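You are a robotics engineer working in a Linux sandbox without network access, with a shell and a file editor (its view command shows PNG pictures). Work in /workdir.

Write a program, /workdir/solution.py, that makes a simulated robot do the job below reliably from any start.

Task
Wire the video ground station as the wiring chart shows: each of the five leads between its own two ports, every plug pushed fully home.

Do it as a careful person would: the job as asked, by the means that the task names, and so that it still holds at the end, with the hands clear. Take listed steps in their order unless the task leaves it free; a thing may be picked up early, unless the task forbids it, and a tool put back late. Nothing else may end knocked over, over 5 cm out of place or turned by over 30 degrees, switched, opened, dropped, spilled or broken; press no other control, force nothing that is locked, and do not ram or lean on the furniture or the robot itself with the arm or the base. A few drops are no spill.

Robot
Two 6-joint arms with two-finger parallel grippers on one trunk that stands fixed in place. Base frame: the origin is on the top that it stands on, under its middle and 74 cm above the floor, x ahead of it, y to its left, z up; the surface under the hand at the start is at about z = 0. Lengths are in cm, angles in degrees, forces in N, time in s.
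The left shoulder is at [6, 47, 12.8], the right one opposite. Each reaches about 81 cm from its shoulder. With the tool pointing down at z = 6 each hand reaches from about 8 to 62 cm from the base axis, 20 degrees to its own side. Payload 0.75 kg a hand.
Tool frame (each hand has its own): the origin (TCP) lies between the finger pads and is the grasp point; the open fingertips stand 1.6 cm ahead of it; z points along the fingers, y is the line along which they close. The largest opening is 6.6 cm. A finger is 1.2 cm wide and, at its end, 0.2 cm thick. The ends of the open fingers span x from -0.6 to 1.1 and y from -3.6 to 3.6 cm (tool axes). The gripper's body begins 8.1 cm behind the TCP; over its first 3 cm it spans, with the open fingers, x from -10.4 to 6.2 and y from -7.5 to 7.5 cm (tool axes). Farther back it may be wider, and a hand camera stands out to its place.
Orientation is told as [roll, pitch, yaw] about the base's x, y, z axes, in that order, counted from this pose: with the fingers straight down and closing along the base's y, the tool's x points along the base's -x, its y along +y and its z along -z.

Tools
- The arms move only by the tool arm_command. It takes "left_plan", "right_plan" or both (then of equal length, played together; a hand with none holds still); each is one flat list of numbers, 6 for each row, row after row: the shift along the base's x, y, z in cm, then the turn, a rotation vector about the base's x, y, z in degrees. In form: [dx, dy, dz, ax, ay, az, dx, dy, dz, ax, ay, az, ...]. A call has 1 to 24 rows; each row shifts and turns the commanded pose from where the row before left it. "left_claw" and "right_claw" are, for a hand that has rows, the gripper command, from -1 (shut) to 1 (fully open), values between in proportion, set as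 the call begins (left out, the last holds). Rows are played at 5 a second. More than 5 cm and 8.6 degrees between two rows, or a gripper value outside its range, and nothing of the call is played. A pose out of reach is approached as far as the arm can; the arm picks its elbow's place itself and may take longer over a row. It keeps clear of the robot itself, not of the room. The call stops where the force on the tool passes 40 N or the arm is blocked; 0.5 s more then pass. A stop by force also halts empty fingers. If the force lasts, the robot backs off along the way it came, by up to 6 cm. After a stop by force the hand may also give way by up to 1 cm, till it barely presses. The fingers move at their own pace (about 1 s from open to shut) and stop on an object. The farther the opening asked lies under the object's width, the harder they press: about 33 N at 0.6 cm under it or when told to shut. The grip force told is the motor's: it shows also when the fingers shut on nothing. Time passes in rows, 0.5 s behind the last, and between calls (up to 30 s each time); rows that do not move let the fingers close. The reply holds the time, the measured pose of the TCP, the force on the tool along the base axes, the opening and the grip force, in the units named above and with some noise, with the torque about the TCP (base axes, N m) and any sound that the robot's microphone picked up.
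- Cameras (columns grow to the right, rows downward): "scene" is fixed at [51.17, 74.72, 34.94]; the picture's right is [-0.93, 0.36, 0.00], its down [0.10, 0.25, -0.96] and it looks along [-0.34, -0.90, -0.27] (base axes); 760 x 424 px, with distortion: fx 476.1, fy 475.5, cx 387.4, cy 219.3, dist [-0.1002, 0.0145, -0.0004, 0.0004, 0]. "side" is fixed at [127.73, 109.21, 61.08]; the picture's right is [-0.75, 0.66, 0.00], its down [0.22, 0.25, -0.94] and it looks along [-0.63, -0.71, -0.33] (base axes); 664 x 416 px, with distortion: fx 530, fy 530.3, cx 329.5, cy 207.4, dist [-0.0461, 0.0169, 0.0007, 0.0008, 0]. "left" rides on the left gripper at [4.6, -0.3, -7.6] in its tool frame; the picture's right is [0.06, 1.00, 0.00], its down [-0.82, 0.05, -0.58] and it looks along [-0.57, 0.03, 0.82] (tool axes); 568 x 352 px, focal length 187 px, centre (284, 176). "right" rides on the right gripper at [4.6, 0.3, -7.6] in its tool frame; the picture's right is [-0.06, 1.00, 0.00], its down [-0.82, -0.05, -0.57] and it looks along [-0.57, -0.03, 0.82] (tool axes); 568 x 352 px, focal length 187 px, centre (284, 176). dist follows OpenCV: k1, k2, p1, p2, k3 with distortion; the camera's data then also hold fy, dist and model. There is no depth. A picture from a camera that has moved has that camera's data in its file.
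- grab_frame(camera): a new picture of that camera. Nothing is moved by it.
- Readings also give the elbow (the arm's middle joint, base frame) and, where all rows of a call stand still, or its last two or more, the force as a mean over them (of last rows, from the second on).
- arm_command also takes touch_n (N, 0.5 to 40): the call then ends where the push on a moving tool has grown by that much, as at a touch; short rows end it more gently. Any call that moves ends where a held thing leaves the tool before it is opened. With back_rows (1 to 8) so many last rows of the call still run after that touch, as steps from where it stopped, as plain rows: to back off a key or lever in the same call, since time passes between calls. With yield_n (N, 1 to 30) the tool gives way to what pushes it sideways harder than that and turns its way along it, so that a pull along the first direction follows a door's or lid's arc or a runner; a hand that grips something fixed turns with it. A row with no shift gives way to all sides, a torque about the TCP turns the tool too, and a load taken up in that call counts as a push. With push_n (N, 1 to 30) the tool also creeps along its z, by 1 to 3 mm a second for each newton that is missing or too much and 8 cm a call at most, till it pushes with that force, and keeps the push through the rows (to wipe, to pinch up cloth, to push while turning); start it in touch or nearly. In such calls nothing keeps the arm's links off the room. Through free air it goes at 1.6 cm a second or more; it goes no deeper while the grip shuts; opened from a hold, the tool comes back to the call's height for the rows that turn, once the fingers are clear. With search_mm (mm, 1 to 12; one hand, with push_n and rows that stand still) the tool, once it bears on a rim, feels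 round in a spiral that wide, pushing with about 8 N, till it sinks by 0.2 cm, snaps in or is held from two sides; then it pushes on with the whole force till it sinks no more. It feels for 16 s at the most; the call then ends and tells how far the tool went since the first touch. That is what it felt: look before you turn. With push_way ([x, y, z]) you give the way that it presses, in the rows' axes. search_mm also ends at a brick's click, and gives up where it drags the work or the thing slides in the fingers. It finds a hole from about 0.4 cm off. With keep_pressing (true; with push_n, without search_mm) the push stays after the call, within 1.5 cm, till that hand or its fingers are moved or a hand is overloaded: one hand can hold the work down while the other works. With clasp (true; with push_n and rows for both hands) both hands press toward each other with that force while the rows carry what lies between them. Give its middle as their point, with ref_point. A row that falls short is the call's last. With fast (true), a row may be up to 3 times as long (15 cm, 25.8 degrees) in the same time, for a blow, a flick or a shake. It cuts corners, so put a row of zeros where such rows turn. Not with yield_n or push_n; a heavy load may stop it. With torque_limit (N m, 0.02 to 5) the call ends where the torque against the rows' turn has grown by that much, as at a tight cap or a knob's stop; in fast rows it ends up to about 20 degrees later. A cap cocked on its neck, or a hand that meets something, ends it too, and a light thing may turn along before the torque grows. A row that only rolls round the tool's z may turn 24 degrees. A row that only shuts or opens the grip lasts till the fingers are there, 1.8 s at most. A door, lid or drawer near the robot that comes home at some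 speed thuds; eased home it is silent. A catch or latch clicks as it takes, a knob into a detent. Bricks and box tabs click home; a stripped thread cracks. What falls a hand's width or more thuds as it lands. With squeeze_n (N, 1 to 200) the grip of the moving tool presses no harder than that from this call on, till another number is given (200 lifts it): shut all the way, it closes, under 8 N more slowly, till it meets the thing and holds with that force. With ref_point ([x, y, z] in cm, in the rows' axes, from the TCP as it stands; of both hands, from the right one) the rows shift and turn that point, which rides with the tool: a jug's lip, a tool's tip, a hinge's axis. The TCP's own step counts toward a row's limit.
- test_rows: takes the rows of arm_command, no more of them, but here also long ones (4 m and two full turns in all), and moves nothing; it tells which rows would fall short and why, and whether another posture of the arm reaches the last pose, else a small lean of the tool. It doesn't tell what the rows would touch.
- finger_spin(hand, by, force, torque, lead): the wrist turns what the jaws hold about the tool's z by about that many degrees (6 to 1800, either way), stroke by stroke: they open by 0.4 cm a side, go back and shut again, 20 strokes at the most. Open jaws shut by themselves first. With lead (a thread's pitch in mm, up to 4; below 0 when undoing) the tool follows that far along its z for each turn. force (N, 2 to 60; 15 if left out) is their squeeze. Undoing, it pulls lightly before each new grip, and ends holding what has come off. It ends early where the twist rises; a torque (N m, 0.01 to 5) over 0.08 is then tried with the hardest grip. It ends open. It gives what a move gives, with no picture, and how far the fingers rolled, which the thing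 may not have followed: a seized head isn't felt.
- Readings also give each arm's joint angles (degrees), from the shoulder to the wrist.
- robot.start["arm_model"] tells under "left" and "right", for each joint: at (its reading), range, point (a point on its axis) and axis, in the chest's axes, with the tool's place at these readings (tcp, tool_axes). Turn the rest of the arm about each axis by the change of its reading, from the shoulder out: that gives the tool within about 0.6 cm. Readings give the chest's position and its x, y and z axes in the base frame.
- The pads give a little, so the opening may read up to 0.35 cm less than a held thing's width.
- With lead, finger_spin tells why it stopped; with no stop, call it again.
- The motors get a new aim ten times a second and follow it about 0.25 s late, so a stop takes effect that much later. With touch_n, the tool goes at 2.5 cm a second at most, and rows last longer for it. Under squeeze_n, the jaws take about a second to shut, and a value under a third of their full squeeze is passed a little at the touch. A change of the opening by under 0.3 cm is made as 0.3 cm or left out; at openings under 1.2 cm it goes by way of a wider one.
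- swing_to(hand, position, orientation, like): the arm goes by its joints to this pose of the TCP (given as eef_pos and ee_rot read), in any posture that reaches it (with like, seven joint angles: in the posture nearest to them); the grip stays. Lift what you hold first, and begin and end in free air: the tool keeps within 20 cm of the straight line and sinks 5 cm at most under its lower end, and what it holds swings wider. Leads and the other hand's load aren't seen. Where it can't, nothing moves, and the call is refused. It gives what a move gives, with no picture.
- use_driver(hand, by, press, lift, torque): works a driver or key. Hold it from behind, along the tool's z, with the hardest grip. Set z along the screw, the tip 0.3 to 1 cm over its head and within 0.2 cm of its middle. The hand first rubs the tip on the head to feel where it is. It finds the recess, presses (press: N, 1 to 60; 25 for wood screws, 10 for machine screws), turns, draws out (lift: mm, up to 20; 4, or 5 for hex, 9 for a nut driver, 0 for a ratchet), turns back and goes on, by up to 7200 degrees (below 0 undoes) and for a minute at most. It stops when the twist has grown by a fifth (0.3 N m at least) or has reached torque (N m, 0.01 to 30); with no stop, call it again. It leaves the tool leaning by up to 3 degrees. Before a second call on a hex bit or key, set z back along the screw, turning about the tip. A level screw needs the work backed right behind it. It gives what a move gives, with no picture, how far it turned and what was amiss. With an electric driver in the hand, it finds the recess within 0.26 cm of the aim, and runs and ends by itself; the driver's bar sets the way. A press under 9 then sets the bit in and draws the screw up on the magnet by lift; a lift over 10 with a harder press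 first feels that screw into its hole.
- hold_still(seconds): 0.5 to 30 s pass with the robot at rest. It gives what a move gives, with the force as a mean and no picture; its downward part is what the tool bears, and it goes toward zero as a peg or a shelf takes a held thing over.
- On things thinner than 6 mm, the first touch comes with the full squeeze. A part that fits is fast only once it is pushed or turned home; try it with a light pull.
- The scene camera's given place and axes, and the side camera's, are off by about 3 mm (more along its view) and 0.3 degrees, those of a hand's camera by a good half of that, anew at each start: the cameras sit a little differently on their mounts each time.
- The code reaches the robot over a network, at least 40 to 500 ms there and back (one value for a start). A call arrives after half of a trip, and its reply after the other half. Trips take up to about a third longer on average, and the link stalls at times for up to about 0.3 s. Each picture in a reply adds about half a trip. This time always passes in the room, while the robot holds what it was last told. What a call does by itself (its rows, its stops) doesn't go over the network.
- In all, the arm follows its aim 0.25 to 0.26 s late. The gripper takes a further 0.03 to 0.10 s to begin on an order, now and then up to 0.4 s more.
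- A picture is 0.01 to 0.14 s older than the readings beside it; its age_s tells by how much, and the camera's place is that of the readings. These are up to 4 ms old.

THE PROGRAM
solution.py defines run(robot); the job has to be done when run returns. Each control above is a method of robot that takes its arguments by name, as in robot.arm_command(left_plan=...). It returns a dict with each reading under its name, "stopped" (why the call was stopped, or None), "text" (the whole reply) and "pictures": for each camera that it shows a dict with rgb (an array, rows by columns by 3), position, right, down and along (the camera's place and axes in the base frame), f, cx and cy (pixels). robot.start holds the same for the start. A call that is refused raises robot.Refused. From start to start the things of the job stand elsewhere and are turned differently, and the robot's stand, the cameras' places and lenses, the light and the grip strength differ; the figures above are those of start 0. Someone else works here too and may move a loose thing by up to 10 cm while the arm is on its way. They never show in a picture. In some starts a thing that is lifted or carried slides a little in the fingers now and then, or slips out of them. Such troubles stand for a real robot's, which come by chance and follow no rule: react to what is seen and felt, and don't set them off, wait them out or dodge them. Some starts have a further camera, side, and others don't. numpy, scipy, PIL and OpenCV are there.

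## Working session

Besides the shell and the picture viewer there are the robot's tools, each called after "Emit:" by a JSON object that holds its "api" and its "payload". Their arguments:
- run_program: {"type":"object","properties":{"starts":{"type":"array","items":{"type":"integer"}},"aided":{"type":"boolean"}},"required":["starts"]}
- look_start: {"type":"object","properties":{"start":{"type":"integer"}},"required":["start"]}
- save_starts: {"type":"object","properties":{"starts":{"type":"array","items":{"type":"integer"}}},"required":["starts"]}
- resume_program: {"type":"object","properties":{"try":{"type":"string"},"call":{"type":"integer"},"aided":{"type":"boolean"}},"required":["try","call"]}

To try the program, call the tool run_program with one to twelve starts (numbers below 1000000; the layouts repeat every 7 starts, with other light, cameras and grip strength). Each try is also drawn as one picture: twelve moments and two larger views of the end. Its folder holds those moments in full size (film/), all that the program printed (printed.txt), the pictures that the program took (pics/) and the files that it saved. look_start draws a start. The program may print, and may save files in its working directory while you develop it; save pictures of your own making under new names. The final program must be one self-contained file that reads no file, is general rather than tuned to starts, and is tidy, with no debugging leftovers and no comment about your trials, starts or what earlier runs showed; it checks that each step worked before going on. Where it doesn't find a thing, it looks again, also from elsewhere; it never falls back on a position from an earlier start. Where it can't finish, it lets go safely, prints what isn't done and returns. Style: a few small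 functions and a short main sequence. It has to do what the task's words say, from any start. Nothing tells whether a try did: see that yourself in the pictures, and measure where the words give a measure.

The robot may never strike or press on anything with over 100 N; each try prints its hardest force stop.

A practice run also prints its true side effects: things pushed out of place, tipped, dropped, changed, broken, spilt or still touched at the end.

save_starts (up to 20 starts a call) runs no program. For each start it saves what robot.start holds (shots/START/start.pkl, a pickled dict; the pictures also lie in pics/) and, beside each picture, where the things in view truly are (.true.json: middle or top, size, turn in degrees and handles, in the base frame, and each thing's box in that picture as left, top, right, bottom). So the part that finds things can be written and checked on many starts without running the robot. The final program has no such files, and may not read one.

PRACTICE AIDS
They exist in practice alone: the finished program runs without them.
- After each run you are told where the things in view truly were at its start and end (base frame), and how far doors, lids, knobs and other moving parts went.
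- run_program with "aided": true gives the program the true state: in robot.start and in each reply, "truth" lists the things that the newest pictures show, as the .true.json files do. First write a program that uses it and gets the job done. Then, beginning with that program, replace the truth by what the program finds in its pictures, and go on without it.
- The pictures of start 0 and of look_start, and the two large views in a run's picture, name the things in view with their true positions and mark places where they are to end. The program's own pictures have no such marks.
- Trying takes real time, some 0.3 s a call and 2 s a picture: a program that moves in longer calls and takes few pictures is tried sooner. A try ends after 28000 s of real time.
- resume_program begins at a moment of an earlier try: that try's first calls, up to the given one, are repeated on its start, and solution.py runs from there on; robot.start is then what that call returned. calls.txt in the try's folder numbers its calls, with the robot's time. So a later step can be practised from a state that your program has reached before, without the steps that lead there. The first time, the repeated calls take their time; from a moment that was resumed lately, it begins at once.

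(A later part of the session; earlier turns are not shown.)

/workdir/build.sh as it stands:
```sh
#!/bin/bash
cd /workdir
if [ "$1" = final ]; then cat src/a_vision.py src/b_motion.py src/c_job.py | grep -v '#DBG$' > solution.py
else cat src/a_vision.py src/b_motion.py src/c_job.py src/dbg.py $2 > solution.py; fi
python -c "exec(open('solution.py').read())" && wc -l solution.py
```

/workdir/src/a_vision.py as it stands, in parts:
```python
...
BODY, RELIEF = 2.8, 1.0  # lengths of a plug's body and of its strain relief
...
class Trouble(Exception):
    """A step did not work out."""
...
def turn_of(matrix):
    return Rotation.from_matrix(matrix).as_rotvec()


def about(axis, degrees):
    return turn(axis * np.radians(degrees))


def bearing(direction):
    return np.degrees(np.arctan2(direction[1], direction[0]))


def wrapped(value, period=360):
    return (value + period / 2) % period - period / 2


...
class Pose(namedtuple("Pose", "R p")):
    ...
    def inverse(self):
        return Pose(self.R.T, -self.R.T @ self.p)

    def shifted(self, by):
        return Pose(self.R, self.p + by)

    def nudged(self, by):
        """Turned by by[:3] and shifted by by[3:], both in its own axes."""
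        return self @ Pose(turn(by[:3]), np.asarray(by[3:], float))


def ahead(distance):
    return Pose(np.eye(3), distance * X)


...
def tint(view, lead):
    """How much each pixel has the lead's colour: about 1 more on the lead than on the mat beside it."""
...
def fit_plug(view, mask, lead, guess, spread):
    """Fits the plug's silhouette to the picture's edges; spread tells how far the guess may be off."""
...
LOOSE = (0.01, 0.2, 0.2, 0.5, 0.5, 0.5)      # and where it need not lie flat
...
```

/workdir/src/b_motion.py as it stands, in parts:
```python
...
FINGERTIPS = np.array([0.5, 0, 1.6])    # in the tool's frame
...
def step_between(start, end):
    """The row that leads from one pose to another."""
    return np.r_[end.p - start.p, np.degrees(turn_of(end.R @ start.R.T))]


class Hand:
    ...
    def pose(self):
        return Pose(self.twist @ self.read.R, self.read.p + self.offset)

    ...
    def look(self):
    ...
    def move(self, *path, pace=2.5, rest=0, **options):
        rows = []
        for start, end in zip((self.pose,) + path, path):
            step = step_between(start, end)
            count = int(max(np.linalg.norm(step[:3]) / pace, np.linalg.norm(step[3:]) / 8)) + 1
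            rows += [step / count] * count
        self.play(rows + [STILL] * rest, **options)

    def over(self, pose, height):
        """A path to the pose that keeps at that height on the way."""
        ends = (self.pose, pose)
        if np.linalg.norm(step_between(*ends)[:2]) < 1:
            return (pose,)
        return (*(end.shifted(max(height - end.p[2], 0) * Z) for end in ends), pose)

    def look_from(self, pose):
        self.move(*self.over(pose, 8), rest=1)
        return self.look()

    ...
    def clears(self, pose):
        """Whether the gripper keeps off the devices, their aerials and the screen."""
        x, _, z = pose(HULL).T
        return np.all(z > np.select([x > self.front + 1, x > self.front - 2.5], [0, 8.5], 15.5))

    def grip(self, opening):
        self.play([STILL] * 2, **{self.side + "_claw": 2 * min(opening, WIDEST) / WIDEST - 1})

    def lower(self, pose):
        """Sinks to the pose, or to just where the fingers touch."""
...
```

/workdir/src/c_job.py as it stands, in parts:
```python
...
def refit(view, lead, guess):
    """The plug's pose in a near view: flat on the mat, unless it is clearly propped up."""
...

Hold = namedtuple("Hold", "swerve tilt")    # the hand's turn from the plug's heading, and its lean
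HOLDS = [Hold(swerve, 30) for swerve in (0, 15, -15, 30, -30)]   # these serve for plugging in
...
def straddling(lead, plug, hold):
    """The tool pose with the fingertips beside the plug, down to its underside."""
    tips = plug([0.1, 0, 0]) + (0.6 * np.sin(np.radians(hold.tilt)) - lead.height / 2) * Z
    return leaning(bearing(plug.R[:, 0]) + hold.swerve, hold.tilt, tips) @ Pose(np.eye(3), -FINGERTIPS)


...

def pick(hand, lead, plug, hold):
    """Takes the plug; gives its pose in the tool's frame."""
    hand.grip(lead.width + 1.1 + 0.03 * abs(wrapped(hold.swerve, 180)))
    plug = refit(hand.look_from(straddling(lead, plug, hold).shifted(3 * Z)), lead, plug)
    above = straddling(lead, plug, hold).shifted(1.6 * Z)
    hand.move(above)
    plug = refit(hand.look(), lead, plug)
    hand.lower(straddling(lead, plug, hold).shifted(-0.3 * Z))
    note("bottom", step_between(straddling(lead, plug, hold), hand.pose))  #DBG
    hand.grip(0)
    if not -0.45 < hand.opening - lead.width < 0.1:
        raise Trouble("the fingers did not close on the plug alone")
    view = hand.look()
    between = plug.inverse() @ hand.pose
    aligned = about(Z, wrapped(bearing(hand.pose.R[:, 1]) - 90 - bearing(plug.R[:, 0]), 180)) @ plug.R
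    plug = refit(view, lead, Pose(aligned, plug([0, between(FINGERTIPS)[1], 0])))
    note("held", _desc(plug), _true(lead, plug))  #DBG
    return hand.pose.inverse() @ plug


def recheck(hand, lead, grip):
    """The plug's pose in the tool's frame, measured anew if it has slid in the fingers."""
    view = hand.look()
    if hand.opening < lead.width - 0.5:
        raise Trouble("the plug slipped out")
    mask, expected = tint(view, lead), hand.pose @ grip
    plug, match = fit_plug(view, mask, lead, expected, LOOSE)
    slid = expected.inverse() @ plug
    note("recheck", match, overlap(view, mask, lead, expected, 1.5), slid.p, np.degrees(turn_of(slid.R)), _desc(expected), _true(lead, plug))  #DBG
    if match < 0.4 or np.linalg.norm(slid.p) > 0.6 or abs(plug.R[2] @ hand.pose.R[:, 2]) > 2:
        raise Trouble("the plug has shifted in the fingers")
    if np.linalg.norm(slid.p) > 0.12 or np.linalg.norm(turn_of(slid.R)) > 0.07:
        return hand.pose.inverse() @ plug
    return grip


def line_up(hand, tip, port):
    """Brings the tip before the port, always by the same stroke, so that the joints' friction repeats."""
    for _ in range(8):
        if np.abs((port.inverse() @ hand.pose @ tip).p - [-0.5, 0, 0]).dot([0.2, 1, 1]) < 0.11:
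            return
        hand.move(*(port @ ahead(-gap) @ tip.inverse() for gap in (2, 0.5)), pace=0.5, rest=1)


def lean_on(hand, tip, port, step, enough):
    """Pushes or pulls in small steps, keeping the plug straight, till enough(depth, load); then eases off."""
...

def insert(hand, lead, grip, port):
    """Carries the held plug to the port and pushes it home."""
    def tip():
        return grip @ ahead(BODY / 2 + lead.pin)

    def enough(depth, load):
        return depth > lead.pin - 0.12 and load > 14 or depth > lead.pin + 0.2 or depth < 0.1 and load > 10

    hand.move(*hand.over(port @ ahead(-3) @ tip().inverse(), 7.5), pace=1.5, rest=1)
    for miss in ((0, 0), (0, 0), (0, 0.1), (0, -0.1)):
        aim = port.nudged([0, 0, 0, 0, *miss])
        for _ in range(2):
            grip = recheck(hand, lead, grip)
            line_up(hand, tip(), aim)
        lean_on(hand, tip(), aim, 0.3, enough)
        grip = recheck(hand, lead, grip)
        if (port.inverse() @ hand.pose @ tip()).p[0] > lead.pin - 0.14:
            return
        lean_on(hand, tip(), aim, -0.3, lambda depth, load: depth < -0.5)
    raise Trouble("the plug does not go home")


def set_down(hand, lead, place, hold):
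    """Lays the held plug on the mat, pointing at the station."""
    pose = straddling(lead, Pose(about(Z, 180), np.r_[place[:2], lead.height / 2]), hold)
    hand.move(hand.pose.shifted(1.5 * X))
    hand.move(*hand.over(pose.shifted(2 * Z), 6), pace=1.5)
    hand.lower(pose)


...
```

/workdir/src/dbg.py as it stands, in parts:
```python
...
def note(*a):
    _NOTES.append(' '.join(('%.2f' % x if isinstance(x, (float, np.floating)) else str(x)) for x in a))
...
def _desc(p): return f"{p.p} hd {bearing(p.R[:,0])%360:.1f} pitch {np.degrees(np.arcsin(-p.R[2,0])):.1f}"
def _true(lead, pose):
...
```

```bash
cd /workdir && python - <<'E'
s=open('src/c_job.py').read()
old=s[s.index("def pick(hand"):s.index("def line_up(")]
new='''def pick(hand, lead, plug, hold):
    """Takes the plug and measures how it sits in the fingers."""
    hand.grip(lead.width + 1.1 + 0.03 * abs(wrapped(hold.swerve, 180)))
    plug = refit(hand.look_from(straddling(lead, plug, hold).shifted(3 * Z)), lead, plug)
    above = straddling(lead, plug, hold).shifted(1.6 * Z)
    hand.move(above)
    plug = refit(hand.look(), lead, plug)
    hand.lower(straddling(lead, plug, hold).shifted(-0.3 * Z))
    note("bottom", step_between(straddling(lead, plug, hold), hand.pose))  #DBG
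    hand.grip(0)
    if not -0.45 < hand.opening - lead.width < 0.1:
        raise Trouble("the fingers did not close on the plug alone")
    view = hand.look()
    between = plug.inverse() @ hand.pose
    aligned = about(Z, wrapped(bearing(hand.pose.R[:, 1]) - 90 - bearing(plug.R[:, 0]), 180)) @ plug.R
    plug = refit(view, lead, Pose(aligned, plug([0, between(FINGERTIPS)[1], 0])))
    note("held", _desc(plug), _true(lead, plug))  #DBG
    fitted = fit_plug(view, tint(view, lead), lead, plug, LOOSE)[0]
    return Grip(hand.pose.inverse() @ plug, hand.pose.inverse() @ fitted)


def find_tip(hand, lead, grip):
    """The pose of the plug's tip in the tool's frame: as it was taken, unless it is seen to have slid."""
    view = hand.look()
    if hand.opening < lead.width - 0.5:
        raise Trouble("the plug slipped out")
    mask, length = tint(view, lead), ahead(BODY / 2 + lead.pin)
    guesses = [(hand.pose @ grip.fitted).nudged([0, a, 0, x, 0, 0]) for a, x in ((0, 0), (0.2, 0), (-0.2, 0), (0, 0.4), (0, -0.4))]
    fits = [fit_plug(view, mask, lead, guess, LOOSE) for guess in guesses]
    fitted, match = max(fits, key=lambda fit: fit[1] + 0.05 * (fit is fits[0]))
    taken = grip.plug @ length
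    tip = hand.pose.inverse() @ fitted @ grip.fitted.inverse() @ taken
    slid = taken.inverse() @ tip
    note("find_tip", np.array([f[1] for f in fits]), slid.p, np.degrees(turn_of(slid.R)), _desc(hand.pose @ grip.plug), _true(lead, hand.pose @ grip.plug))  #DBG
    if match < 0.35 or np.linalg.norm(turn_of(slid.R)) > 0.35:
        raise Trouble("the plug has shifted in the fingers")
    return tip if np.linalg.norm(slid.p) > 0.13 or np.linalg.norm(turn_of(slid.R)) > 0.05 else taken


'''
s=s.replace(old,new)
old=s[s.index("def insert(hand"):s.index("def set_down(")]
new='''def insert(hand, lead, grip, port):
    """Carries the held plug to the port and pushes it home."""
    def enough(depth, load):
        return depth > lead.pin - 0.12 and load > 14 or depth > lead.pin + 0.2 or depth < 0.1 and load > 10

    hand.move(*hand.over(port @ ahead(-3 - lead.pin - BODY / 2) @ grip.plug.inverse(), 7.5), pace=1.5, rest=1)
    for miss in ((0, 0), (0, 0), (0, 0.1), (0, -0.1)):
        aim = port.nudged([0, 0, 0, 0, *miss])
        for _ in range(2):
            tip = find_tip(hand, lead, grip)
            if not hand.clears(port @ ahead(lead.pin) @ tip.inverse()):
                raise Trouble("the plug has shifted in the fingers")
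            line_up(hand, tip, aim)
        lean_on(hand, tip, aim, 0.3, enough)
        tip = find_tip(hand, lead, grip)
        note("depth", (port.inverse() @ hand.pose @ tip).p)  #DBG
        if (port.inverse() @ hand.pose @ tip).p[0] > lead.pin - 0.14:
            return
        lean_on(hand, tip, aim, -0.3, lambda depth, load: depth < -0.5)
    raise Trouble("the plug does not go home")


'''
s=s.replace(old,new)
s=s.replace('''Hold = namedtuple(''','''Grip = namedtuple("Grip", "plug fitted")    # in the tool's frame: the plug as taken, and its outline's free fit
Hold = namedtuple(''')
open('src/c_job.py','w').write(s)
E
./build.sh
```

```text
839 solution.py
```

Emit:
{"api": "run_program", "payload": {"starts": [0,1,3,4], "aided": true}}

```text
start 0: the program ran to its end; ended at 6784 s after 5313 calls; force stops 0; side effects: none; picture: runs/007_start0/film.png
truly, at the start (base frame, cm): blue lead middle [30.3, -34.7, 0.3]; blue plug middle [19.2, -34.2, 0.6], turned 71.0 degrees; blue plug middle [21.2, -28.3, 0.6], turned 71.0 degrees; red lead middle [41.6, -6.5, -0.1]; red plug middle [30.6, -8.9, 0.7], turned 85.0 degrees; red plug middle [31.5, -0.6, 1.0], turned 74.0 degrees; white lead middle [33.2, -4.2, 0.2]; white plug middle [22.2, -4.8, 0.5], turned 78.0 degrees; white plug middle [23.4, 1.2, 0.5], turned 75.0 degrees; yellow lead middle [31.0, 12.8, 0.3]; yellow plug middle [20.1, 9.4, 0.6], turned 92.0 degrees; yellow plug middle [20.0, 15.6, 0.6], turned 92.0 degrees; green lead middle [38.6, 25.2, 0.2]; green plug middle [29.5, 18.8, 0.6], turned 109.0 degrees; green plug middle [27.5, 24.7, 0.6], turned 109.0 degrees
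truly, at the end (base frame, cm): blue lead middle [24.4, -17.8, 1.8]; blue plug middle [14.0, -23.9, 3.6], turned 90.0 degrees; blue plug middle [14.0, -12.1, 3.6], turned 90.0 degrees; red lead middle [23.7, -9.0, 1.6]; red plug middle [13.9, -18.9, 3.6], turned 91.0 degrees; red plug middle [14.0, 1.1, 3.5], turned 88.0 degrees; white lead middle [29.8, -1.2, 0.4]; white plug middle [17.6, -5.7, 0.5], turned 103.0 degrees; white plug middle [20.8, 2.5, 0.5], turned 91.0 degrees; yellow lead middle [23.9, 5.4, 1.8]; yellow plug middle [13.7, -3.6, 3.6], turned 90.0 degrees; yellow plug middle [13.7, 14.5, 3.6], turned 90.0 degrees; green lead middle [24.4, 16.2, 1.8]; green plug middle [14.0, 9.6, 3.6], turned 91.0 degrees; green plug middle [13.9, 22.9, 3.6], turned 89.0 degrees
#232 white lead: the plug does not go home
#440 white lead: the plug does not go home
#649 white lead: the plug does not go home
#860 white lead: the plug does not go home
#980 white lead: the plug has shifted in the fingers
#1098 white lead: the plug has shifted in the fingers
#1297 white lead: the plug does not go home
#1452 white lead: the plug has shifted in the fingers
#1746 red lead: the plug does not go home
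#1897 red lead: no loose plug is found
#1939 red lead: no loose plug is found
#1981 red lead: no loose plug is found
#2023 red lead: no loose plug is found
#2065 red lead: no loose plug is found
#2228 blue lead: the plug does not go home
#2381 blue lead: the plug does not go home
#2594 blue lead: the plug does not go home
#2726 blue lead: the plug does not go home
#2859 blue lead: the plug does not go home
#2984 blue lead: the plug does not go home
#3335 white lead: the plug slipped out
#3541 white lead: the plug does not go home
#3744 white lead: the plug does not go home
#3954 white lead: the plug does not go home
#4153 white lead: the plug does not go home
#4337 white lead: the plug does not go home
#4452 white lead: the plug has shifted in the fingers
#4618 white lead: the plug has shifted in the fingers
#4661 red lead: no loose plug is found
#4703 red lead: no loose plug is found
#4745 red lead: no loose plug is found
#4787 red lead: no loose plug is found
#4829 red lead: no loose plug is found
#4871 red lead: no loose plug is found
#4913 red lead: no loose plug is found
#4955 red lead: no loose plug is found
#4997 blue lead: no loose plug is found
#5039 blue lead: no loose plug is found
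#5081 blue lead: no loose plug is found
#5123 blue lead: no loose plug is found
#5165 blue lead: no loose plug is found
#5207 blue lead: no loose plug is found
#5249 blue lead: no loose plug is found
#5291 blue lead: no loose plug is found
#5313 Not plugged in: hub 5 V, recorder 5 V

start 1: the program ran to its end; ended at 2054 s after 1502 calls; force stops 1, the hardest at 40 N; side effects: none; picture: runs/007_start1/film.png
truly, at the start (base frame, cm): blue lead middle [32.2, -22.7, 0.4]; blue plug middle [22.5, -29.2, 0.6], turned 109.0 degrees; blue plug middle [21.8, -22.9, 0.6], turned 111.0 degrees; red lead middle [29.5, -14.7, 0.3]; red plug middle [19.9, -18.0, 0.7], turned 90.0 degrees; red plug middle [17.7, -12.7, 0.6], turned 94.0 degrees; white lead middle [30.7, -2.3, 0.2]; white plug middle [20.8, -7.3, 0.5], turned 100.0 degrees; white plug middle [19.7, -1.2, 0.5], turned 100.0 degrees; yellow lead middle [30.4, 13.5, 0.3]; yellow plug middle [20.5, 8.5, 0.6], turned 106.0 degrees; yellow plug middle [18.8, 14.4, 0.6], turned 106.0 degrees; green lead middle [36.6, 22.4, 0.2]; green plug middle [26.6, 17.4, 0.6], turned 100.0 degrees; green plug middle [25.5, 23.5, 0.6], turned 100.0 degrees
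truly, at the end (base frame, cm): blue lead middle [23.9, -16.3, 2.0]; blue plug middle [14.0, -23.9, 3.6], turned 90.0 degrees; blue plug middle [14.0, -12.1, 3.6], turned 90.0 degrees; red lead middle [22.9, -7.6, 1.7]; red plug middle [13.9, -18.9, 3.6], turned 91.0 degrees; red plug middle [13.9, 1.2, 3.6], turned 89.0 degrees; white lead middle [24.3, -1.1, 1.7]; white plug middle [14.0, -7.7, 3.6], turned 90.0 degrees; white plug middle [14.0, 5.4, 3.6], turned 89.0 degrees; yellow lead middle [29.8, 3.9, 0.5]; yellow plug middle [20.9, -3.4, 0.8], turned 99.0 degrees; yellow plug middle [18.7, 14.3, 0.6], turned 53.0 degrees; green lead middle [24.3, 16.0, 1.8]; green plug middle [13.9, 9.6, 3.6], turned 89.0 degrees; green plug middle [13.9, 22.9, 3.6], turned 90.0 degrees
#76 white lead: the plug needs another hold
#255 white lead: the plug does not go home
#856 yellow lead: the plug does not go home
#911 yellow lead: the plug is not where it was seen
#964 yellow lead: the plug is not where it was seen
#979 yellow lead: the plug lies out of reach
#1033 yellow lead: the plug is not where it was seen
#1086 yellow lead: the plug is not where it was seen
#1139 yellow lead: the plug is not where it was seen
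#1192 yellow lead: the plug is not where it was seen
#1501 the plug does not go home
#1502 Not plugged in: receiver VIDEO, recorder IN

start 3: the program ran to its end; ended at 4401 s after 3423 calls; force stops 2, the hardest at 45 N; side effects: none; picture: runs/007_start3/film.png
truly, at the start (base frame, cm): blue lead middle [27.0, -32.2, 0.3]; blue plug middle [16.2, -34.5, 0.6], turned 86.0 degrees; blue plug middle [16.6, -28.3, 0.6], turned 86.0 degrees; red lead middle [28.6, -11.8, 0.3]; red plug middle [19.6, -17.4, 0.6], turned 114.0 degrees; red plug middle [17.1, -11.8, 0.6], turned 114.0 degrees; white lead middle [33.9, -3.2, 0.2]; white plug middle [23.4, -7.1, 0.5], turned 94.0 degrees; white plug middle [23.0, -0.9, 0.5], turned 94.0 degrees; yellow lead middle [31.4, 8.1, 0.3]; yellow plug middle [20.1, 7.8, 0.6], turned 76.0 degrees; yellow plug middle [21.6, 13.8, 0.6], turned 76.0 degrees; green lead middle [31.3, 25.9, 0.3]; green plug middle [22.8, 18.6, 0.6], turned 114.0 degrees; green plug middle [20.2, 24.3, 0.6], turned 114.0 degrees
truly, at the end (base frame, cm): blue lead middle [24.4, -18.1, 1.9]; blue plug middle [14.0, -23.9, 3.6], turned 90.0 degrees; blue plug middle [14.0, -12.1, 3.6], turned 90.0 degrees; red lead middle [27.2, -11.9, 1.0]; red plug middle [13.9, -18.9, 3.6], turned 90.0 degrees; red plug middle [24.1, 2.8, 0.7], turned 41.0 degrees; white lead middle [29.0, -6.3, 0.2]; white plug middle [16.6, -7.5, 0.5], turned 82.0 degrees; white plug middle [20.9, 1.0, 0.5], turned 74.0 degrees; yellow lead middle [32.4, 6.8, 0.4]; yellow plug middle [21.7, 0.6, 1.7], turned 99.0 degrees; yellow plug middle [21.6, 13.8, 0.6], turned 74.0 degrees; green lead middle [24.3, 16.1, 1.7]; green plug middle [13.9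, 9.6, 3.6], turned 90.0 degrees; green plug middle [13.9, 22.9, 3.6], turned 90.0 degrees

#747 red lead: the plug does not go home
#878 red lead: the plug does not go home
#1002 red lead: the plug does not go home
#1010 red lead: the plug is not where it was seen
#1015 red lead: the plug is not where it was seen
#1020 red lead: the plug is not where it was seen
#1025 red lead: the plug is not where it was seen
#1174 blue lead: the plug does not go home
#1390 blue lead: no loose plug is found
#1432 blue lead: no loose plug is found
#1474 blue lead: no loose plug is found
#1516 blue lead: no loose plug is found
#1558 blue lead: no loose plug is found
#1599 yellow lead: the plug needs another hold
#1650 yellow lead: the plug needs another hold
#1700 yellow lead: the plug needs another hold
#1753 yellow lead: the plug needs another hold
#1801 yellow lead: the plug needs another hold
#1849 yellow lead: the plug needs another hold
#1898 yellow lead: the plug needs another hold
#1946 yellow lead: the plug needs another hold
#2146 white lead: the plug is not where it was seen
#2264 white lead: the plug slipped out
#2296 white lead: the fingers did not close on the plug alone
#2341 white lead: the plug needs another hold
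#2384 white lead: the plug needs another hold
#2428 white lead: the plug needs another hold
#2474 white lead: the plug needs another hold
#2520 white lead: the plug needs another hold
#2526 red lead: the plug is not where it was seen
#2533 red lead: the plug is not where it was seen
#2668 red lead: the plug is not where it was seen
#2717 red lead: the plug is not where it was seen
#2766 red lead: the plug is not where it was seen
#2815 red lead: the plug is not where it was seen
#2864 red lead: the plug is not where it was seen
#2902 yellow lead: the plug needs another hold
#2914 yellow lead: the plug is not where it was seen
#2963 yellow lead: the plug needs another hold
#2975 yellow lead: the plug is not where it was seen
#2986 yellow lead: the plug is not where it was seen
#2997 yellow lead: the plug is not where it was seen
#3008 yellow lead: the plug is not where it was seen
#3016 yellow lead: the plug is not where it was seen
#3064 green lead: no loose plug is found
#3112 green lead: no loose plug is found
#3160 green lead: no loose plug is found
#3208 green lead: no loose plug is found
#3256 green lead: no loose plug is found
#3304 green lead: no loose plug is found
#3352 green lead: no loose plug is found
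#3400 green lead: no loose plug is found
#3423 Not plugged in: hub 12 V, hub 5 V, receiver VIDEO, recorder 5 V, recorder IN

start 4: the program ran to its end; ended at 3214 s after 2373 calls; force stops 4, the hardest at 40 N; side effects: none; picture: runs/007_start4/film.png
truly, at the start (base frame, cm): blue lead middle [28.8, -26.5, 0.3]; blue plug middle [17.7, -27.3, 0.6], turned 78.0 degrees; blue plug middle [18.9, -21.3, 0.6], turned 78.0 degrees; red lead middle [35.3, -11.0, 0.3]; red plug middle [26.9, -18.3, 0.6], turned 114.0 degrees; red plug middle [24.3, -12.6, 0.6], turned 114.0 degrees; white lead middle [31.7, 2.5, 0.2]; white plug middle [24.1, -5.6, 0.5], turned 121.0 degrees; white plug middle [21.0, -0.3, 0.5], turned 121.0 degrees; yellow lead middle [34.2, 13.9, 0.3]; yellow plug middle [25.2, 6.9, 0.6], turned 112.0 degrees; yellow plug middle [22.9, 12.7, 0.6], turned 112.0 degrees; green lead middle [27.9, 26.7, 0.3]; green plug middle [16.9, 25.3, 0.6], turned 81.0 degrees; green plug middle [17.8, 31.4, 0.6], turned 81.0 degrees
truly, at the end (base frame, cm): blue lead middle [24.4, -18.0, 1.8]; blue plug middle [14.0, -23.9, 3.6], turned 90.0 degrees; blue plug middle [14.0, -12.1, 3.6], turned 90.0 degrees; red lead middle [23.7, -8.8, 1.7]; red plug middle [13.9, -18.9, 3.6], turned 91.0 degrees; red plug middle [14.0, 1.1, 3.5], turned 88.0 degrees; white lead middle [33.3, -0.3, 0.2]; white plug middle [25.1, -8.2, 0.5], turned 122.0 degrees; white plug middle [21.7, 0.3, 0.5], turned 97.0 degrees; yellow lead middle [23.9, 5.6, 1.7]; yellow plug middle [13.7, -3.6, 3.5], turned 90.0 degrees; yellow plug middle [13.7, 14.5, 3.6], turned 90.0 degrees; green lead middle [24.3, 16.2, 1.8]; green plug middle [13.9, 9.6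, 3.6], turned 91.0 degrees; green plug middle [13.9, 22.9, 3.6], turned 91.0 degrees
#77 white lead: the plug needs another hold
#130 white lead: the plug needs another hold
#181 white lead: the plug needs another hold
#232 white lead: the plug needs another hold
#274 white lead: the plug needs another hold
#325 white lead: the plug needs another hold
#377 white lead: the plug needs another hold
#430 white lead: the plug needs another hold
#701 blue lead: no loose plug is found
#743 blue lead: no loose plug is found
#785 blue lead: no loose plug is found
#827 blue lead: no loose plug is found
#869 blue lead: no loose plug is found
#911 blue lead: no loose plug is found
#1103 yellow lead: the plug does not go home
#1360 yellow lead: the plug does not go home
#1580 yellow lead: the plug does not go home
#1622 yellow lead: the plug slipped out
#1651 yellow lead: the fingers did not close on the plug alone
#1695 yellow lead: the plug slipped out
#1896 yellow lead: the plug does not go home
#2077 white lead: the plug needs another hold
#2129 white lead: the plug needs another hold
#2182 white lead: the plug needs another hold
#2196 white lead: the plug is not where it was seen
#2209 white lead: the plug is not where it was seen
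#2263 white lead: the plug needs another hold
#2277 white lead: the plug is not where it was seen
#2290 white lead: the plug is not where it was seen
#2373 Not plugged in: hub 5 V, monitor VIDEO, recorder 5 V
```

```bash
cd /workdir && grep -n -v '^  #\|^cand\|^lean\|^look' runs/007_start0/notes.txt | head -50 | cut -c1-260
```

```text
15:votes 23.14 6.03
16:panel [13.08  0.19  3.6   0.02] [1 1 2 1 2 4 1 2 3 4 3]
17:port [12.    8.38  3.6 ]
31:votes 8.53 2.94
32:panel [12.52 -1.4   3.6  -0.  ] [2 3 1 2 2 2 2 0 1 0 0]
33:port [12.01  3.36  3.6 ]
38:JOB white hub 5 V [23.38  0.3   0.55] hd 165.1 pitch 0.0 TRUE d=[ 0.02 -0.05  0.05] yaw 165.0 pitch 0
39:test left [23.64  0.23  1.94] left hand would fall short: row 1, 2 (row 1: the arm would meet the other arm; short by 8.8 cm and 8.0 degrees; no clear posture reaches the last pose from here; it does with the tool turned by [-13.0
40:test right [23.64  0.23  1.94] every row is in reach
45:refit 0.92 [23.51  0.23  0.84] hd 165.2 pitch 3.6 TRUE d=[ 0.15 -0.12  0.34] yaw 165.0 pitch 0
46:test left [23.77  0.16  2.22] left hand would fall short: row 1, 2 (row 1: the arm would meet the other arm; short by 8.3 cm and 7.0 degrees; no clear posture reaches the last pose from here; it does with the tool turned by [-12.0
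47:test right [23.77  0.16  2.22] every row is in reach
51:refit 0.98 [23.57  0.2   0.82] hd 165.0 pitch 2.9 TRUE d=[ 0.21 -0.14  0.33] yaw 165.0 pitch 0
54:refit 0.90 [23.59  0.2   0.77] hd 165.3 pitch 2.4 TRUE d=[ 0.23 -0.15  0.28] yaw 165.0 pitch 0
67:bottom [ 0.25 -0.09 -0.18  0.54 -0.26 -0.14]
70:refit 0.85 [23.44  0.06  0.61] hd 166.6 pitch 0.5 TRUE d=[ 0.08 -0.08  0.11] yaw 167.0 pitch 0
71:held [23.36  0.09  0.55] hd 166.5 pitch -0.1 TRUE d=[ 0.   -0.06  0.05] yaw 167.0 pitch 0
74:find_tip [0.92 0.92 0.92 0.92 0.92] [0.03 0.03 0.04] [-0.16 -1.62  0.42] [18.21  4.82  3.27] hd 178.4 pitch 0.3 TRUE d=[-0.05 -0.02  0.07] yaw 179.0 pitch 0
79:find_tip [0.93 0.94 0.93 0.93 0.93] [ 0.02 -0.01  0.05] [-0.16 -1.83 -0.13] [15.25  4.56  3.65] hd 180.4 pitch -0.1 TRUE d=[-0.   -0.08  0.05] yaw 180.0 pitch 0
138:find_tip [0.94 0.94 0.94 0.94 0.94] [-0.02  0.02  0.28] [-0.21 -6.17  0.23] [14.8   4.68  3.41] hd 180.3 pitch -0.3 TRUE d=[-0.06 -0.05  0.01] yaw 180.0 pitch -4
139:depth [ 0.   -0.15  0.1 ]
142:find_tip [0.94 0.94 0.94 0.94 0.94] [-0.02  0.01  0.28] [-0.2  -6.18  0.21] [14.79  4.68  3.41] hd 180.3 pitch -0.2 TRUE d=[-0.07 -0.05  0.01] yaw 180.0 pitch -4
152:find_tip [0.93 0.93 0.93 0.93 0.93] [ 0.   -0.02  0.26] [-0.24 -6.21 -0.41] [15.49  4.77  3.53] hd 179.7 pitch 6.3 TRUE d=[-0.07 -0.07 -0.06] yaw 180.0 pitch 2
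217:find_tip [0.9 0.9 0.9 0.9 0.9] [-0.04 -0.03  0.13] [-0.22 -3.88 -0.54] [14.59  4.53  3.8 ] hd 180.3 pitch 6.3 TRUE d=[-0.07 -0.01  0.01] yaw 180.0 pitch 4
218:depth [ 0.19 -0.04  0.08]
221:find_tip [0.89 0.89 0.89 0.89 0.89] [-0.05 -0.03  0.13] [-0.21 -3.84 -0.53] [14.61  4.53  3.8 ] hd 180.3 pitch 6.3 TRUE d=[-0.05 -0.01  0.01] yaw 180.0 pitch 4
228:find_tip [0.96 0.96 0.96 0.96 0.96] [-0.03 -0.03  0.15] [-0.13 -4.29 -0.69] [15.1   4.74  3.67] hd 180.4 pitch 3.9 TRUE d=[-0.06  0.    0.07] yaw 180.0 pitch 2
297:find_tip [0.91 0.92 0.92 0.91 0.91] [-0.1   0.04  0.21] [-0.14 -4.98  0.72] [14.6   4.6   3.65] hd 180.7 pitch 4.2 TRUE d=[-0.06 -0.03  0.05] yaw 181.0 pitch 0
298:depth [ 0.13 -0.04  0.1 ]
301:find_tip [0.91 0.91 0.91 0.91 0.91] [-0.09  0.03  0.21] [-0.12 -5.06  0.55] [14.61  4.6   3.65] hd 180.7 pitch 4.3 TRUE d=[-0.05 -0.03  0.05] yaw 181.0 pitch 0
311:find_tip [0.87 0.86 0.87 0.87 0.86] [-0.06 -0.03  0.16] [-0.17 -9.19 -0.83] [15.11  4.64  3.09] hd 179.1 pitch 5.3 TRUE d=[-0.05 -0.09  0.19] yaw 178.0 pitch -2
376:find_tip [0.86 0.85 0.86 0.86 0.85] [-0.11 -0.06  0.14] [-0.2  -8.35 -1.27] [14.69  4.7   3.91] hd 181.1 pitch 9.8 TRUE d=[-0.17 -0.03  0.22] yaw 180.0 pitch 3
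377:depth [ 0.01 -0.22  0.08]
390:PRINT white lead: the plug does not go home
396:JOB white hub 5 V [20.94 -0.03  0.55] hd 190.5 pitch -0.0 TRUE d=[-0.02 -0.05  0.05] yaw 190.0 pitch 0
397:test left [21.2   0.02  1.94] left hand would fall short: row 1, 2 (row 1: the arm would meet the other arm; short by 11.8 cm and 10.0 degrees; no clear posture reaches the last pose from here; it does with the tool turned by [-11
398:test right [21.2   0.02  1.94] every row is in reach
403:refit 0.94 [21.14 -0.01  0.96] hd 190.1 pitch 3.8 TRUE d=[ 0.18 -0.03  0.46] yaw 190.0 pitch 0
404:test left [21.4   0.04  2.34] left hand would fall short: row 1, 2 (row 1: the arm would meet the other arm; short by 8.7 cm and 7.0 degrees; no clear posture reaches the last pose from here; it does with the tool turned by [-21.0
405:test right [21.4   0.04  2.34] every row is in reach
409:refit 1.00 [21.2   0.01  0.83] hd 190.2 pitch 2.4 TRUE d=[ 0.24 -0.02  0.33] yaw 190.0 pitch 0
412:refit 1.00 [21.2   0.01  0.81] hd 190.3 pitch 2.0 TRUE d=[ 0.24 -0.01  0.31] yaw 190.0 pitch 0
422:bottom [ 0.08 -0.3  -0.42 -0.05  0.22  0.05]
425:refit 0.91 [21.2  -0.41  0.62] hd 192.0 pitch -0.0 TRUE d=[ 0.04 -0.03  0.12] yaw 192.0 pitch 0
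426:held [21.11 -0.42  0.55] hd 191.9 pitch -0.4 TRUE d=[-0.05 -0.05  0.05] yaw 192.0 pitch 0
429:find_tip [0.9  0.9  0.89 0.9  0.9 ] [0.02 0.02 0.02] [-0.17 -0.81  0.3 ] [17.92  4.76  3.1 ] hd 179.6 pitch 2.2 TRUE d=[-0.04 -0.08 -0.  ] yaw 180.0 pitch 2
433:find_tip [0.94 0.94 0.94 0.95 0.94] [ 0.03 -0.01  0.04] [-0.15 -1.33 -0.21] [15.31  4.75  3.54] hd 179.9 pitch -0.2 TRUE d=[-0.05 -0.09  0.04] yaw 180.0 pitch 0
484:find_tip [0.95 0.95 0.95 0.95 0.95] [ 0.03 -0.06 -0.06] [-0.19  0.21 -1.14] [14.82  4.89  4.04] hd 179.8 pitch -0.5 TRUE d=[-0.04 -0.05  0.04] yaw 179.0 pitch 1
485:depth [ 0.   -0.4   0.46]
495:find_tip [0.93 0.93 0.94 0.94 0.93] [ 0.06 -0.08 -0.08] [-0.11 -4.9  -1.41] [15.22  4.39  3.75] hd 179.9 pitch -0.2 TRUE d=[-0.04 -0.05  0.25] yaw 179.0 pitch -2
```

```bash
cd /workdir && for s in 0 1 3 4; do d=runs/007_start$s; ls $d | tr '\n' ' '; ls $d/pics | wc -l; ls -l --time-style=full-iso $d/pics | awk '{print $7}' | sort | sed -n '2p;$p' | tr '\n' ' '; ls -l --time-style=full-iso $d/notes.txt $d/calls.txt| awk '{print $7}' | tr '\n' ' '; echo; done; head -30 runs/007_start1/calls.txt | cut -c1-150; du -sh runs; df -h . | tail -1
```

```text
calls.txt film film.png log.pkl notes.txt pics printed.txt solution.py 1866
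00:00:00.000000000 00:00:00.000000000 00:00:00.000000000 21:54:48.597409803 
calls.txt film film.png log.pkl notes.txt pics printed.txt solution.py 572
00:00:00.000000000 00:00:00.000000000 00:00:00.000000000 19:20:59.648909514 
calls.txt film film.png log.pkl notes.txt pics printed.txt solution.py 1482
00:00:00.000000000 00:00:00.000000000 00:00:00.000000000 20:18:23.562550693 
calls.txt film film.png log.pkl notes.txt pics printed.txt solution.py 786
00:00:00.000000000 00:00:00.000000000 00:00:00.000000000 19:52:44.561388886 
1 3.5 s swing_to
2 7.0 s swing_to
3 10.3 s arm_command
4 10.4 s grab_frame
5 13.3 s arm_command
6 13.5 s grab_frame
7 15.6 s arm_command
8 15.8 s grab_frame
9 18.0 s arm_command
10 18.2 s grab_frame
11 20.3 s arm_command
12 20.5 s grab_frame
13 22.7 s arm_command
14 22.9 s grab_frame
15 29.9 s arm_command
16 33.2 s arm_command
17 33.4 s grab_frame
18 36.2 s arm_command
19 36.4 s grab_frame
20 38.6 s arm_command
21 38.8 s grab_frame
22 40.9 s arm_command
23 41.1 s grab_frame
24 43.2 s arm_command
25 43.4 s grab_frame
26 45.6 s arm_command
27 45.8 s grab_frame
28 51.0 s arm_command
29 51.2 s grab_frame
30 51.8 s test_rows
1.1G	runs
/dev/vda        252G  2.6G   79G   4% /
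```

```bash
cd /workdir && sed -n '72,139p' runs/007_start0/notes.txt | cut -c1-200
```

```text
  #55 t=72 r 12x [-5.58  4.51  3.05 -0.06 -0.12 13.46] p=[19.09, 6.3, 6.56] r=[-5.3, -37.5, 175.6] F=[-0.1, 1.1, 2.0] o=1.66 w=-113.4 
look 56 (905, 1488) tcp [18.62  5.03  4.48] twist [-5.27 -7.29  4.61] off [-0.43 -1.48 -2.09]
find_tip [0.92 0.92 0.92 0.92 0.92] [0.03 0.03 0.04] [-0.16 -1.62  0.42] [18.21  4.82  3.27] hd 178.4 pitch 0.3 TRUE d=[-0.05 -0.02  0.07] yaw 179.0 pitch 0
  #57 t=74 r 7x [-2.89 -0.32  0.34  0.41  0.25  1.65] p=[16.27, 5.74, 5.11] r=[-3.6, -38.1, 176.2] F=[4.8, 13.1, -1.7] o=1.66 w=-114.7 
  #58 t=76 r 9x [-0.11  0.45  1.79  2.16 -0.31  0.18] p=[16.17, 6.29, 6.94] r=[-6.3, -37.8, 178.2] F=[5.4, 12.7, -2.4] o=1.66 w=-114.6 
  #59 t=78 r 7x [-0.01 -0.1  -0.04  0.09 -0.11 -0.45] p=[16.11, 6.14, 6.96] r=[-6.6, -37.7, 177.8] F=[5.4, 12.1, -1.8] o=1.66 w=-114.8 
look 60 (881, 1490) tcp [15.67  4.76  4.86] twist [-4.88 -7.39  5.09] off [-0.45 -1.6  -2.14]
find_tip [0.93 0.94 0.93 0.93 0.93] [ 0.02 -0.01  0.05] [-0.16 -1.83 -0.13] [15.25  4.56  3.65] hd 180.4 pitch -0.1 TRUE d=[-0.   -0.08  0.05] yaw 180.0 pitch 0
lean [-0.44 -0.04  0.05] [-0.77 -0.09  0.42] [0. 0. 0.]
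  #61 t=80 r 2x [-0.3  -0.02 -0.02 -0.77 -0.09 -0.42] p=[15.88, 6.12, 6.93] r=[-5.6, -37.9, 176.6] F=[2.4, 3.9, -2.9] o=1.66 w=-113.7 
lean [-0.2   0.18 -0.02] [ 0.12 -0.04 -0.28] [-3.  -8.2 -1.1]
  #62 t=81 r 2x [-0.3   0.16  0.    0.12 -0.04  0.28] p=[15.67, 6.15, 6.97] r=[-5.7, -37.8, 176.8] F=[3.3, 6.5, -1.9] o=1.66 w=-113.7 
lean [0.01 0.15 0.02] [ 0.06  0.05 -0.12] [-2.1 -5.6 -0.1]
  #63 t=82 r 2x [-0.3   0.13 -0.    0.06  0.05  0.12] p=[15.62, 6.16, 6.95] r=[-5.6, -37.7, 176.7] F=[2.6, 0.5, -3.1] o=1.66 w=-113.6 
lean [ 0.06  0.14 -0.  ] [ 0.13  0.16 -0.16] [ -2.8 -11.6  -1.3]
  #64 t=83 r 2x [-0.3   0.12 -0.01  0.13  0.16  0.16] p=[15.6, 6.2, 6.96] r=[-5.6, -37.6, 176.7] F=[1.5, -1.0, -3.5] o=1.66 w=-113.5 
lean [0.08 0.1  0.  ] [ 0.13  0.25 -0.15] [ -3.9 -13.1  -1.7]
  #65 t=84 r 2x [-0.3   0.08 -0.01  0.13  0.25  0.15] p=[15.61, 6.21, 6.97] r=[-5.7, -37.6, 176.7] F=[2.2, -0.9, -3.7] o=1.66 w=-113.5 
lean [0.07 0.09 0.01] [ 0.04  0.26 -0.2 ] [ -3.2 -13.   -1.9]
  #66 t=85 r 2x [-0.3   0.07 -0.01  0.04  0.26  0.2 ] p=[15.64, 6.26, 6.99] r=[-5.9, -37.5, 177.0] F=[4.1, -0.8, -2.6] o=1.66 w=-113.7 
lean [0.03 0.05 0.03] [-0.1   0.34  0.  ] [ -1.3 -12.9  -0.8]
  #67 t=86 r 2x [-0.29  0.02 -0.02 -0.1   0.34 -0.  ] p=[15.64, 6.26, 6.99] r=[-5.9, -37.6, 177.0] F=[6.5, 2.4, -2.4] o=1.66 w=-113.7 
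lean [0.04 0.05 0.03] [-0.09  0.24 -0.01] [ 1.1 -9.7 -0.6]
  #68 t=87 r 2x [-0.3   0.02 -0.01 -0.09  0.24  0.01] p=[15.67, 6.26, 6.98] r=[-6.0, -38.0, 176.7] F=[9.3, 5.7, 1.3] o=1.66 w=-113.7 
lean [0.02 0.03 0.04] [-0.21 -0.14 -0.39] [ 3.9 -6.4  3.1]
  #69 t=88 r 2x [-0.3   0.02 -0.   -0.21 -0.14  0.39] p=[15.66, 6.25, 6.98] r=[-5.9, -38.0, 176.5] F=[7.4, 0.6, -3.4] o=1.66 w=-113.6 
lean [0.03 0.03 0.04] [-0.15 -0.12 -0.54] [  2.  -11.5  -1.6]
  #70 t=89 r 2x [-0.3   0.03 -0.   -0.15 -0.12  0.54] p=[15.66, 6.25, 6.99] r=[-5.9, -37.9, 176.5] F=[6.2, 0.4, -3.1] o=1.66 w=-113.6 
lean [0.02 0.03 0.04] [-0.15 -0.02 -0.53] [  0.8 -11.7  -1.3]
  #71 t=90 r 2x [-0.3   0.03 -0.01 -0.15 -0.02  0.53] p=[15.59, 6.19, 7.03] r=[-5.0, -37.3, 175.8] F=[2.0, -7.7, -7.0] o=1.66 w=-112.6 
lean [0.08 0.1  0.06] [ 0.52  0.61 -0.72] [ -3.4 -19.8  -5.2]
  #72 t=91 r 2x [-0.29  0.09 -0.05  0.52  0.61  0.72] p=[15.58, 6.18, 7.09] r=[-5.7, -37.2, 177.0] F=[2.9, -10.5, -7.4] o=1.66 w=-113.4 
lean [0.09 0.14 0.11] [0.07 0.63 0.13] [ -2.5 -22.6  -5.6]
  #73 t=92 r 2x [-0.29  0.1  -0.11  0.07  0.63 -0.13] p=[15.62, 6.2, 7.06] r=[-6.3, -37.7, 177.7] F=[5.0, -10.3, -5.6] o=1.66 w=-114.2 
lean [0.06 0.12 0.11] [-0.34  0.09  0.47] [ -0.4 -22.4  -3.8]
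  #74 t=93 r 2x [-0.3   0.08 -0.08 -0.34  0.09 -0.47] p=[15.62, 6.21, 7.06] r=[-6.1, -37.7, 177.4] F=[7.7, -3.5, -0.1] o=1.66 w=-114.0 
lean [0.06 0.11 0.11] [-0.21  0.11  0.28] [  2.3 -15.6   1.7]
  #75 t=94 r 2x [-0.3   0.07 -0.08 -0.21  0.11 -0.28] p=[15.61, 6.21, 7.06] r=[-5.9, -37.8, 177.0] F=[9.7, -6.5, 0.7] o=1.66 w=-113.7 
lean [0.07 0.1  0.11] [-0.09  0.04 -0.02] [  4.3 -18.6   2.5]
  #76 t=95 r 2x [-0.3   0.07 -0.08 -0.09  0.04  0.02] p=[15.6, 6.23, 7.05] r=[-5.8, -38.1, 176.7] F=[13.3, -0.4, 4.9] o=1.66 w=-113.6 
lean [0.09 0.06 0.11] [-0.03 -0.24 -0.3 ] [  7.9 -12.5   6.7]
  #77 t=96 r 2x [-0.31  0.05 -0.07 -0.03 -0.24  0.3 ] p=[15.6, 6.24, 7.04] r=[-5.9, -38.1, 176.7] F=[13.5, -2.5, 5.8] o=1.66 w=-113.6 
lean [0.09 0.05 0.1 ] [-0.12 -0.24 -0.35] [  8.1 -14.6   7.6]
  #78 t=97 r 2x [-0.31  0.04 -0.06 -0.12 -0.24  0.35] p=[15.6, 6.23, 7.02] r=[-5.6, -38.1, 176.1] F=[7.8, -13.6, 1.8] o=1.66 w=-113.3 
lean [0.09 0.04 0.08] [ 0.06 -0.2  -0.79] [  2.4 -25.7   3.6]
  #79 t=98 r 2x [-0.31  0.05 -0.04  0.06 -0.2   0.79] p=[15.59, 6.23, 7.02] r=[-5.6, -38.0, 176.2] F=[9.5, -12.0, 4.6] o=1.66 w=-113.2 
lean [0.1  0.05 0.08] [ 0.07 -0.1  -0.68] [  4.1 -24.1   6.4]
  #80 t=99 r 2x [-0.3   0.05 -0.04  0.07 -0.1   0.68] p=[15.55, 6.24, 7.03] r=[-5.6, -37.4, 176.6] F=[6.7, -20.3, 0.6] o=1.66 w=-113.2 
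lean [0.12 0.06 0.06] [ 0.11  0.46 -0.24] [  1.3 -32.4   2.4]
  #81 t=100 r 2x [-0.29  0.04 -0.05  0.11  0.46  0.24] p=[15.55, 6.26, 7.04] r=[-5.8, -37.4, 177.0] F=[11.3, -12.0, 3.4] o=1.66 w=-113.6 
lean [0.12 0.05 0.07] [-0.01  0.43  0.06] [  5.9 -24.1   5.2]
  #82 t=101 r 2x [-0.29  0.02 -0.06 -0.01  0.43 -0.06] p=[15.55, 6.28, 7.04] r=[-6.1, -37.3, 177.4] F=[15.8, -8.0, 6.4] o=1.66 w=-113.8 
lean [0.12 0.04 0.07] [-0.23  0.51  0.31] [ 10.4 -20.1   8.2]
  #83 t=102 r 2x [-0.29 -0.   -0.06 -0.23  0.51 -0.31] p=[15.55, 6.27, 7.02] r=[-6.1, -37.5, 177.4] F=[9.4, -21.3, 3.3] o=1.66 w=-113.9 
lean [0.12 0.05 0.06] [-0.22  0.31  0.3 ] [  4.  -33.4   5.1]
  #84 t=103 r 2x [-0.29  0.01 -0.04 -0.22  0.31 -0.3 ] p=[15.57, 6.29, 6.87] r=[-6.1, -37.9, 176.8] F=[16.4, -9.7, 5.1] o=1.66 w=-113.8 
lean [ 0.11 -0.   -0.08] [-0.28 -0.04 -0.33] [ 11.  -21.8   6.9]
  #85 t=104 r 2x [-0.3   0.02  0.05 -0.28 -0.04  0.33] p=[15.56, 6.25, 6.87] r=[-5.0, -38.2, 175.4] F=[10.4, -20.0, 0.7] o=1.66 w=-112.7 
lean [ 0.13  0.01 -0.06] [ 0.48 -0.26 -1.18] [  5.  -32.1   2.5]
  #86 t=105 r 2x [-0.31  0.05  0.05  0.48 -0.26  1.18] p=[15.56, 6.26, 6.87] r=[-5.2, -38.1, 175.7] F=[11.5, -19.7, 1.1] o=1.66 w=-112.9 
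lean [ 0.13  0.01 -0.07] [ 0.35 -0.18 -0.98] [  6.1 -31.8   2.9]
  #87 t=106 r 2x [-0.31  0.04  0.05  0.35 -0.18  0.98] p=[15.55, 6.29, 6.88] r=[-5.4, -38.1, 176.7] F=[9.8, -21.3, -0.6] o=1.66 w=-113.4 
lean [ 0.14  0.02 -0.06] [ 0.31 -0.25 -0.09] [  4.4 -33.4   1.2]
  #88 t=107 r 2x [-0.31 -0.    0.04  0.31 -0.25  0.09] p=[15.65, 6.28, 6.73] r=[-6.0, -37.9, 177.4] F=[-2.0, -4.5, -2.0] o=1.66 w=-114.2 ['stopped in row 2 (right hand): the arm was blocked; the comma
lean [ 0.03  0.04 -0.21] [-0.12 -0.09  0.31] [ -7.4 -16.6  -0.2]
look 89 (884, 1555) tcp [15.21  4.89  4.62] twist [-4.81 -7.33  5.12] off [-0.42 -1.6  -2.13]
find_tip [0.94 0.94 0.94 0.94 0.94] [-0.02  0.02  0.28] [-0.21 -6.17  0.23] [14.8   4.68  3.41] hd 180.3 pitch -0.3 TRUE d=[-0.06 -0.05  0.01] yaw 180.0 pitch -4
depth [ 0.   -0.15  0.1 ]
```

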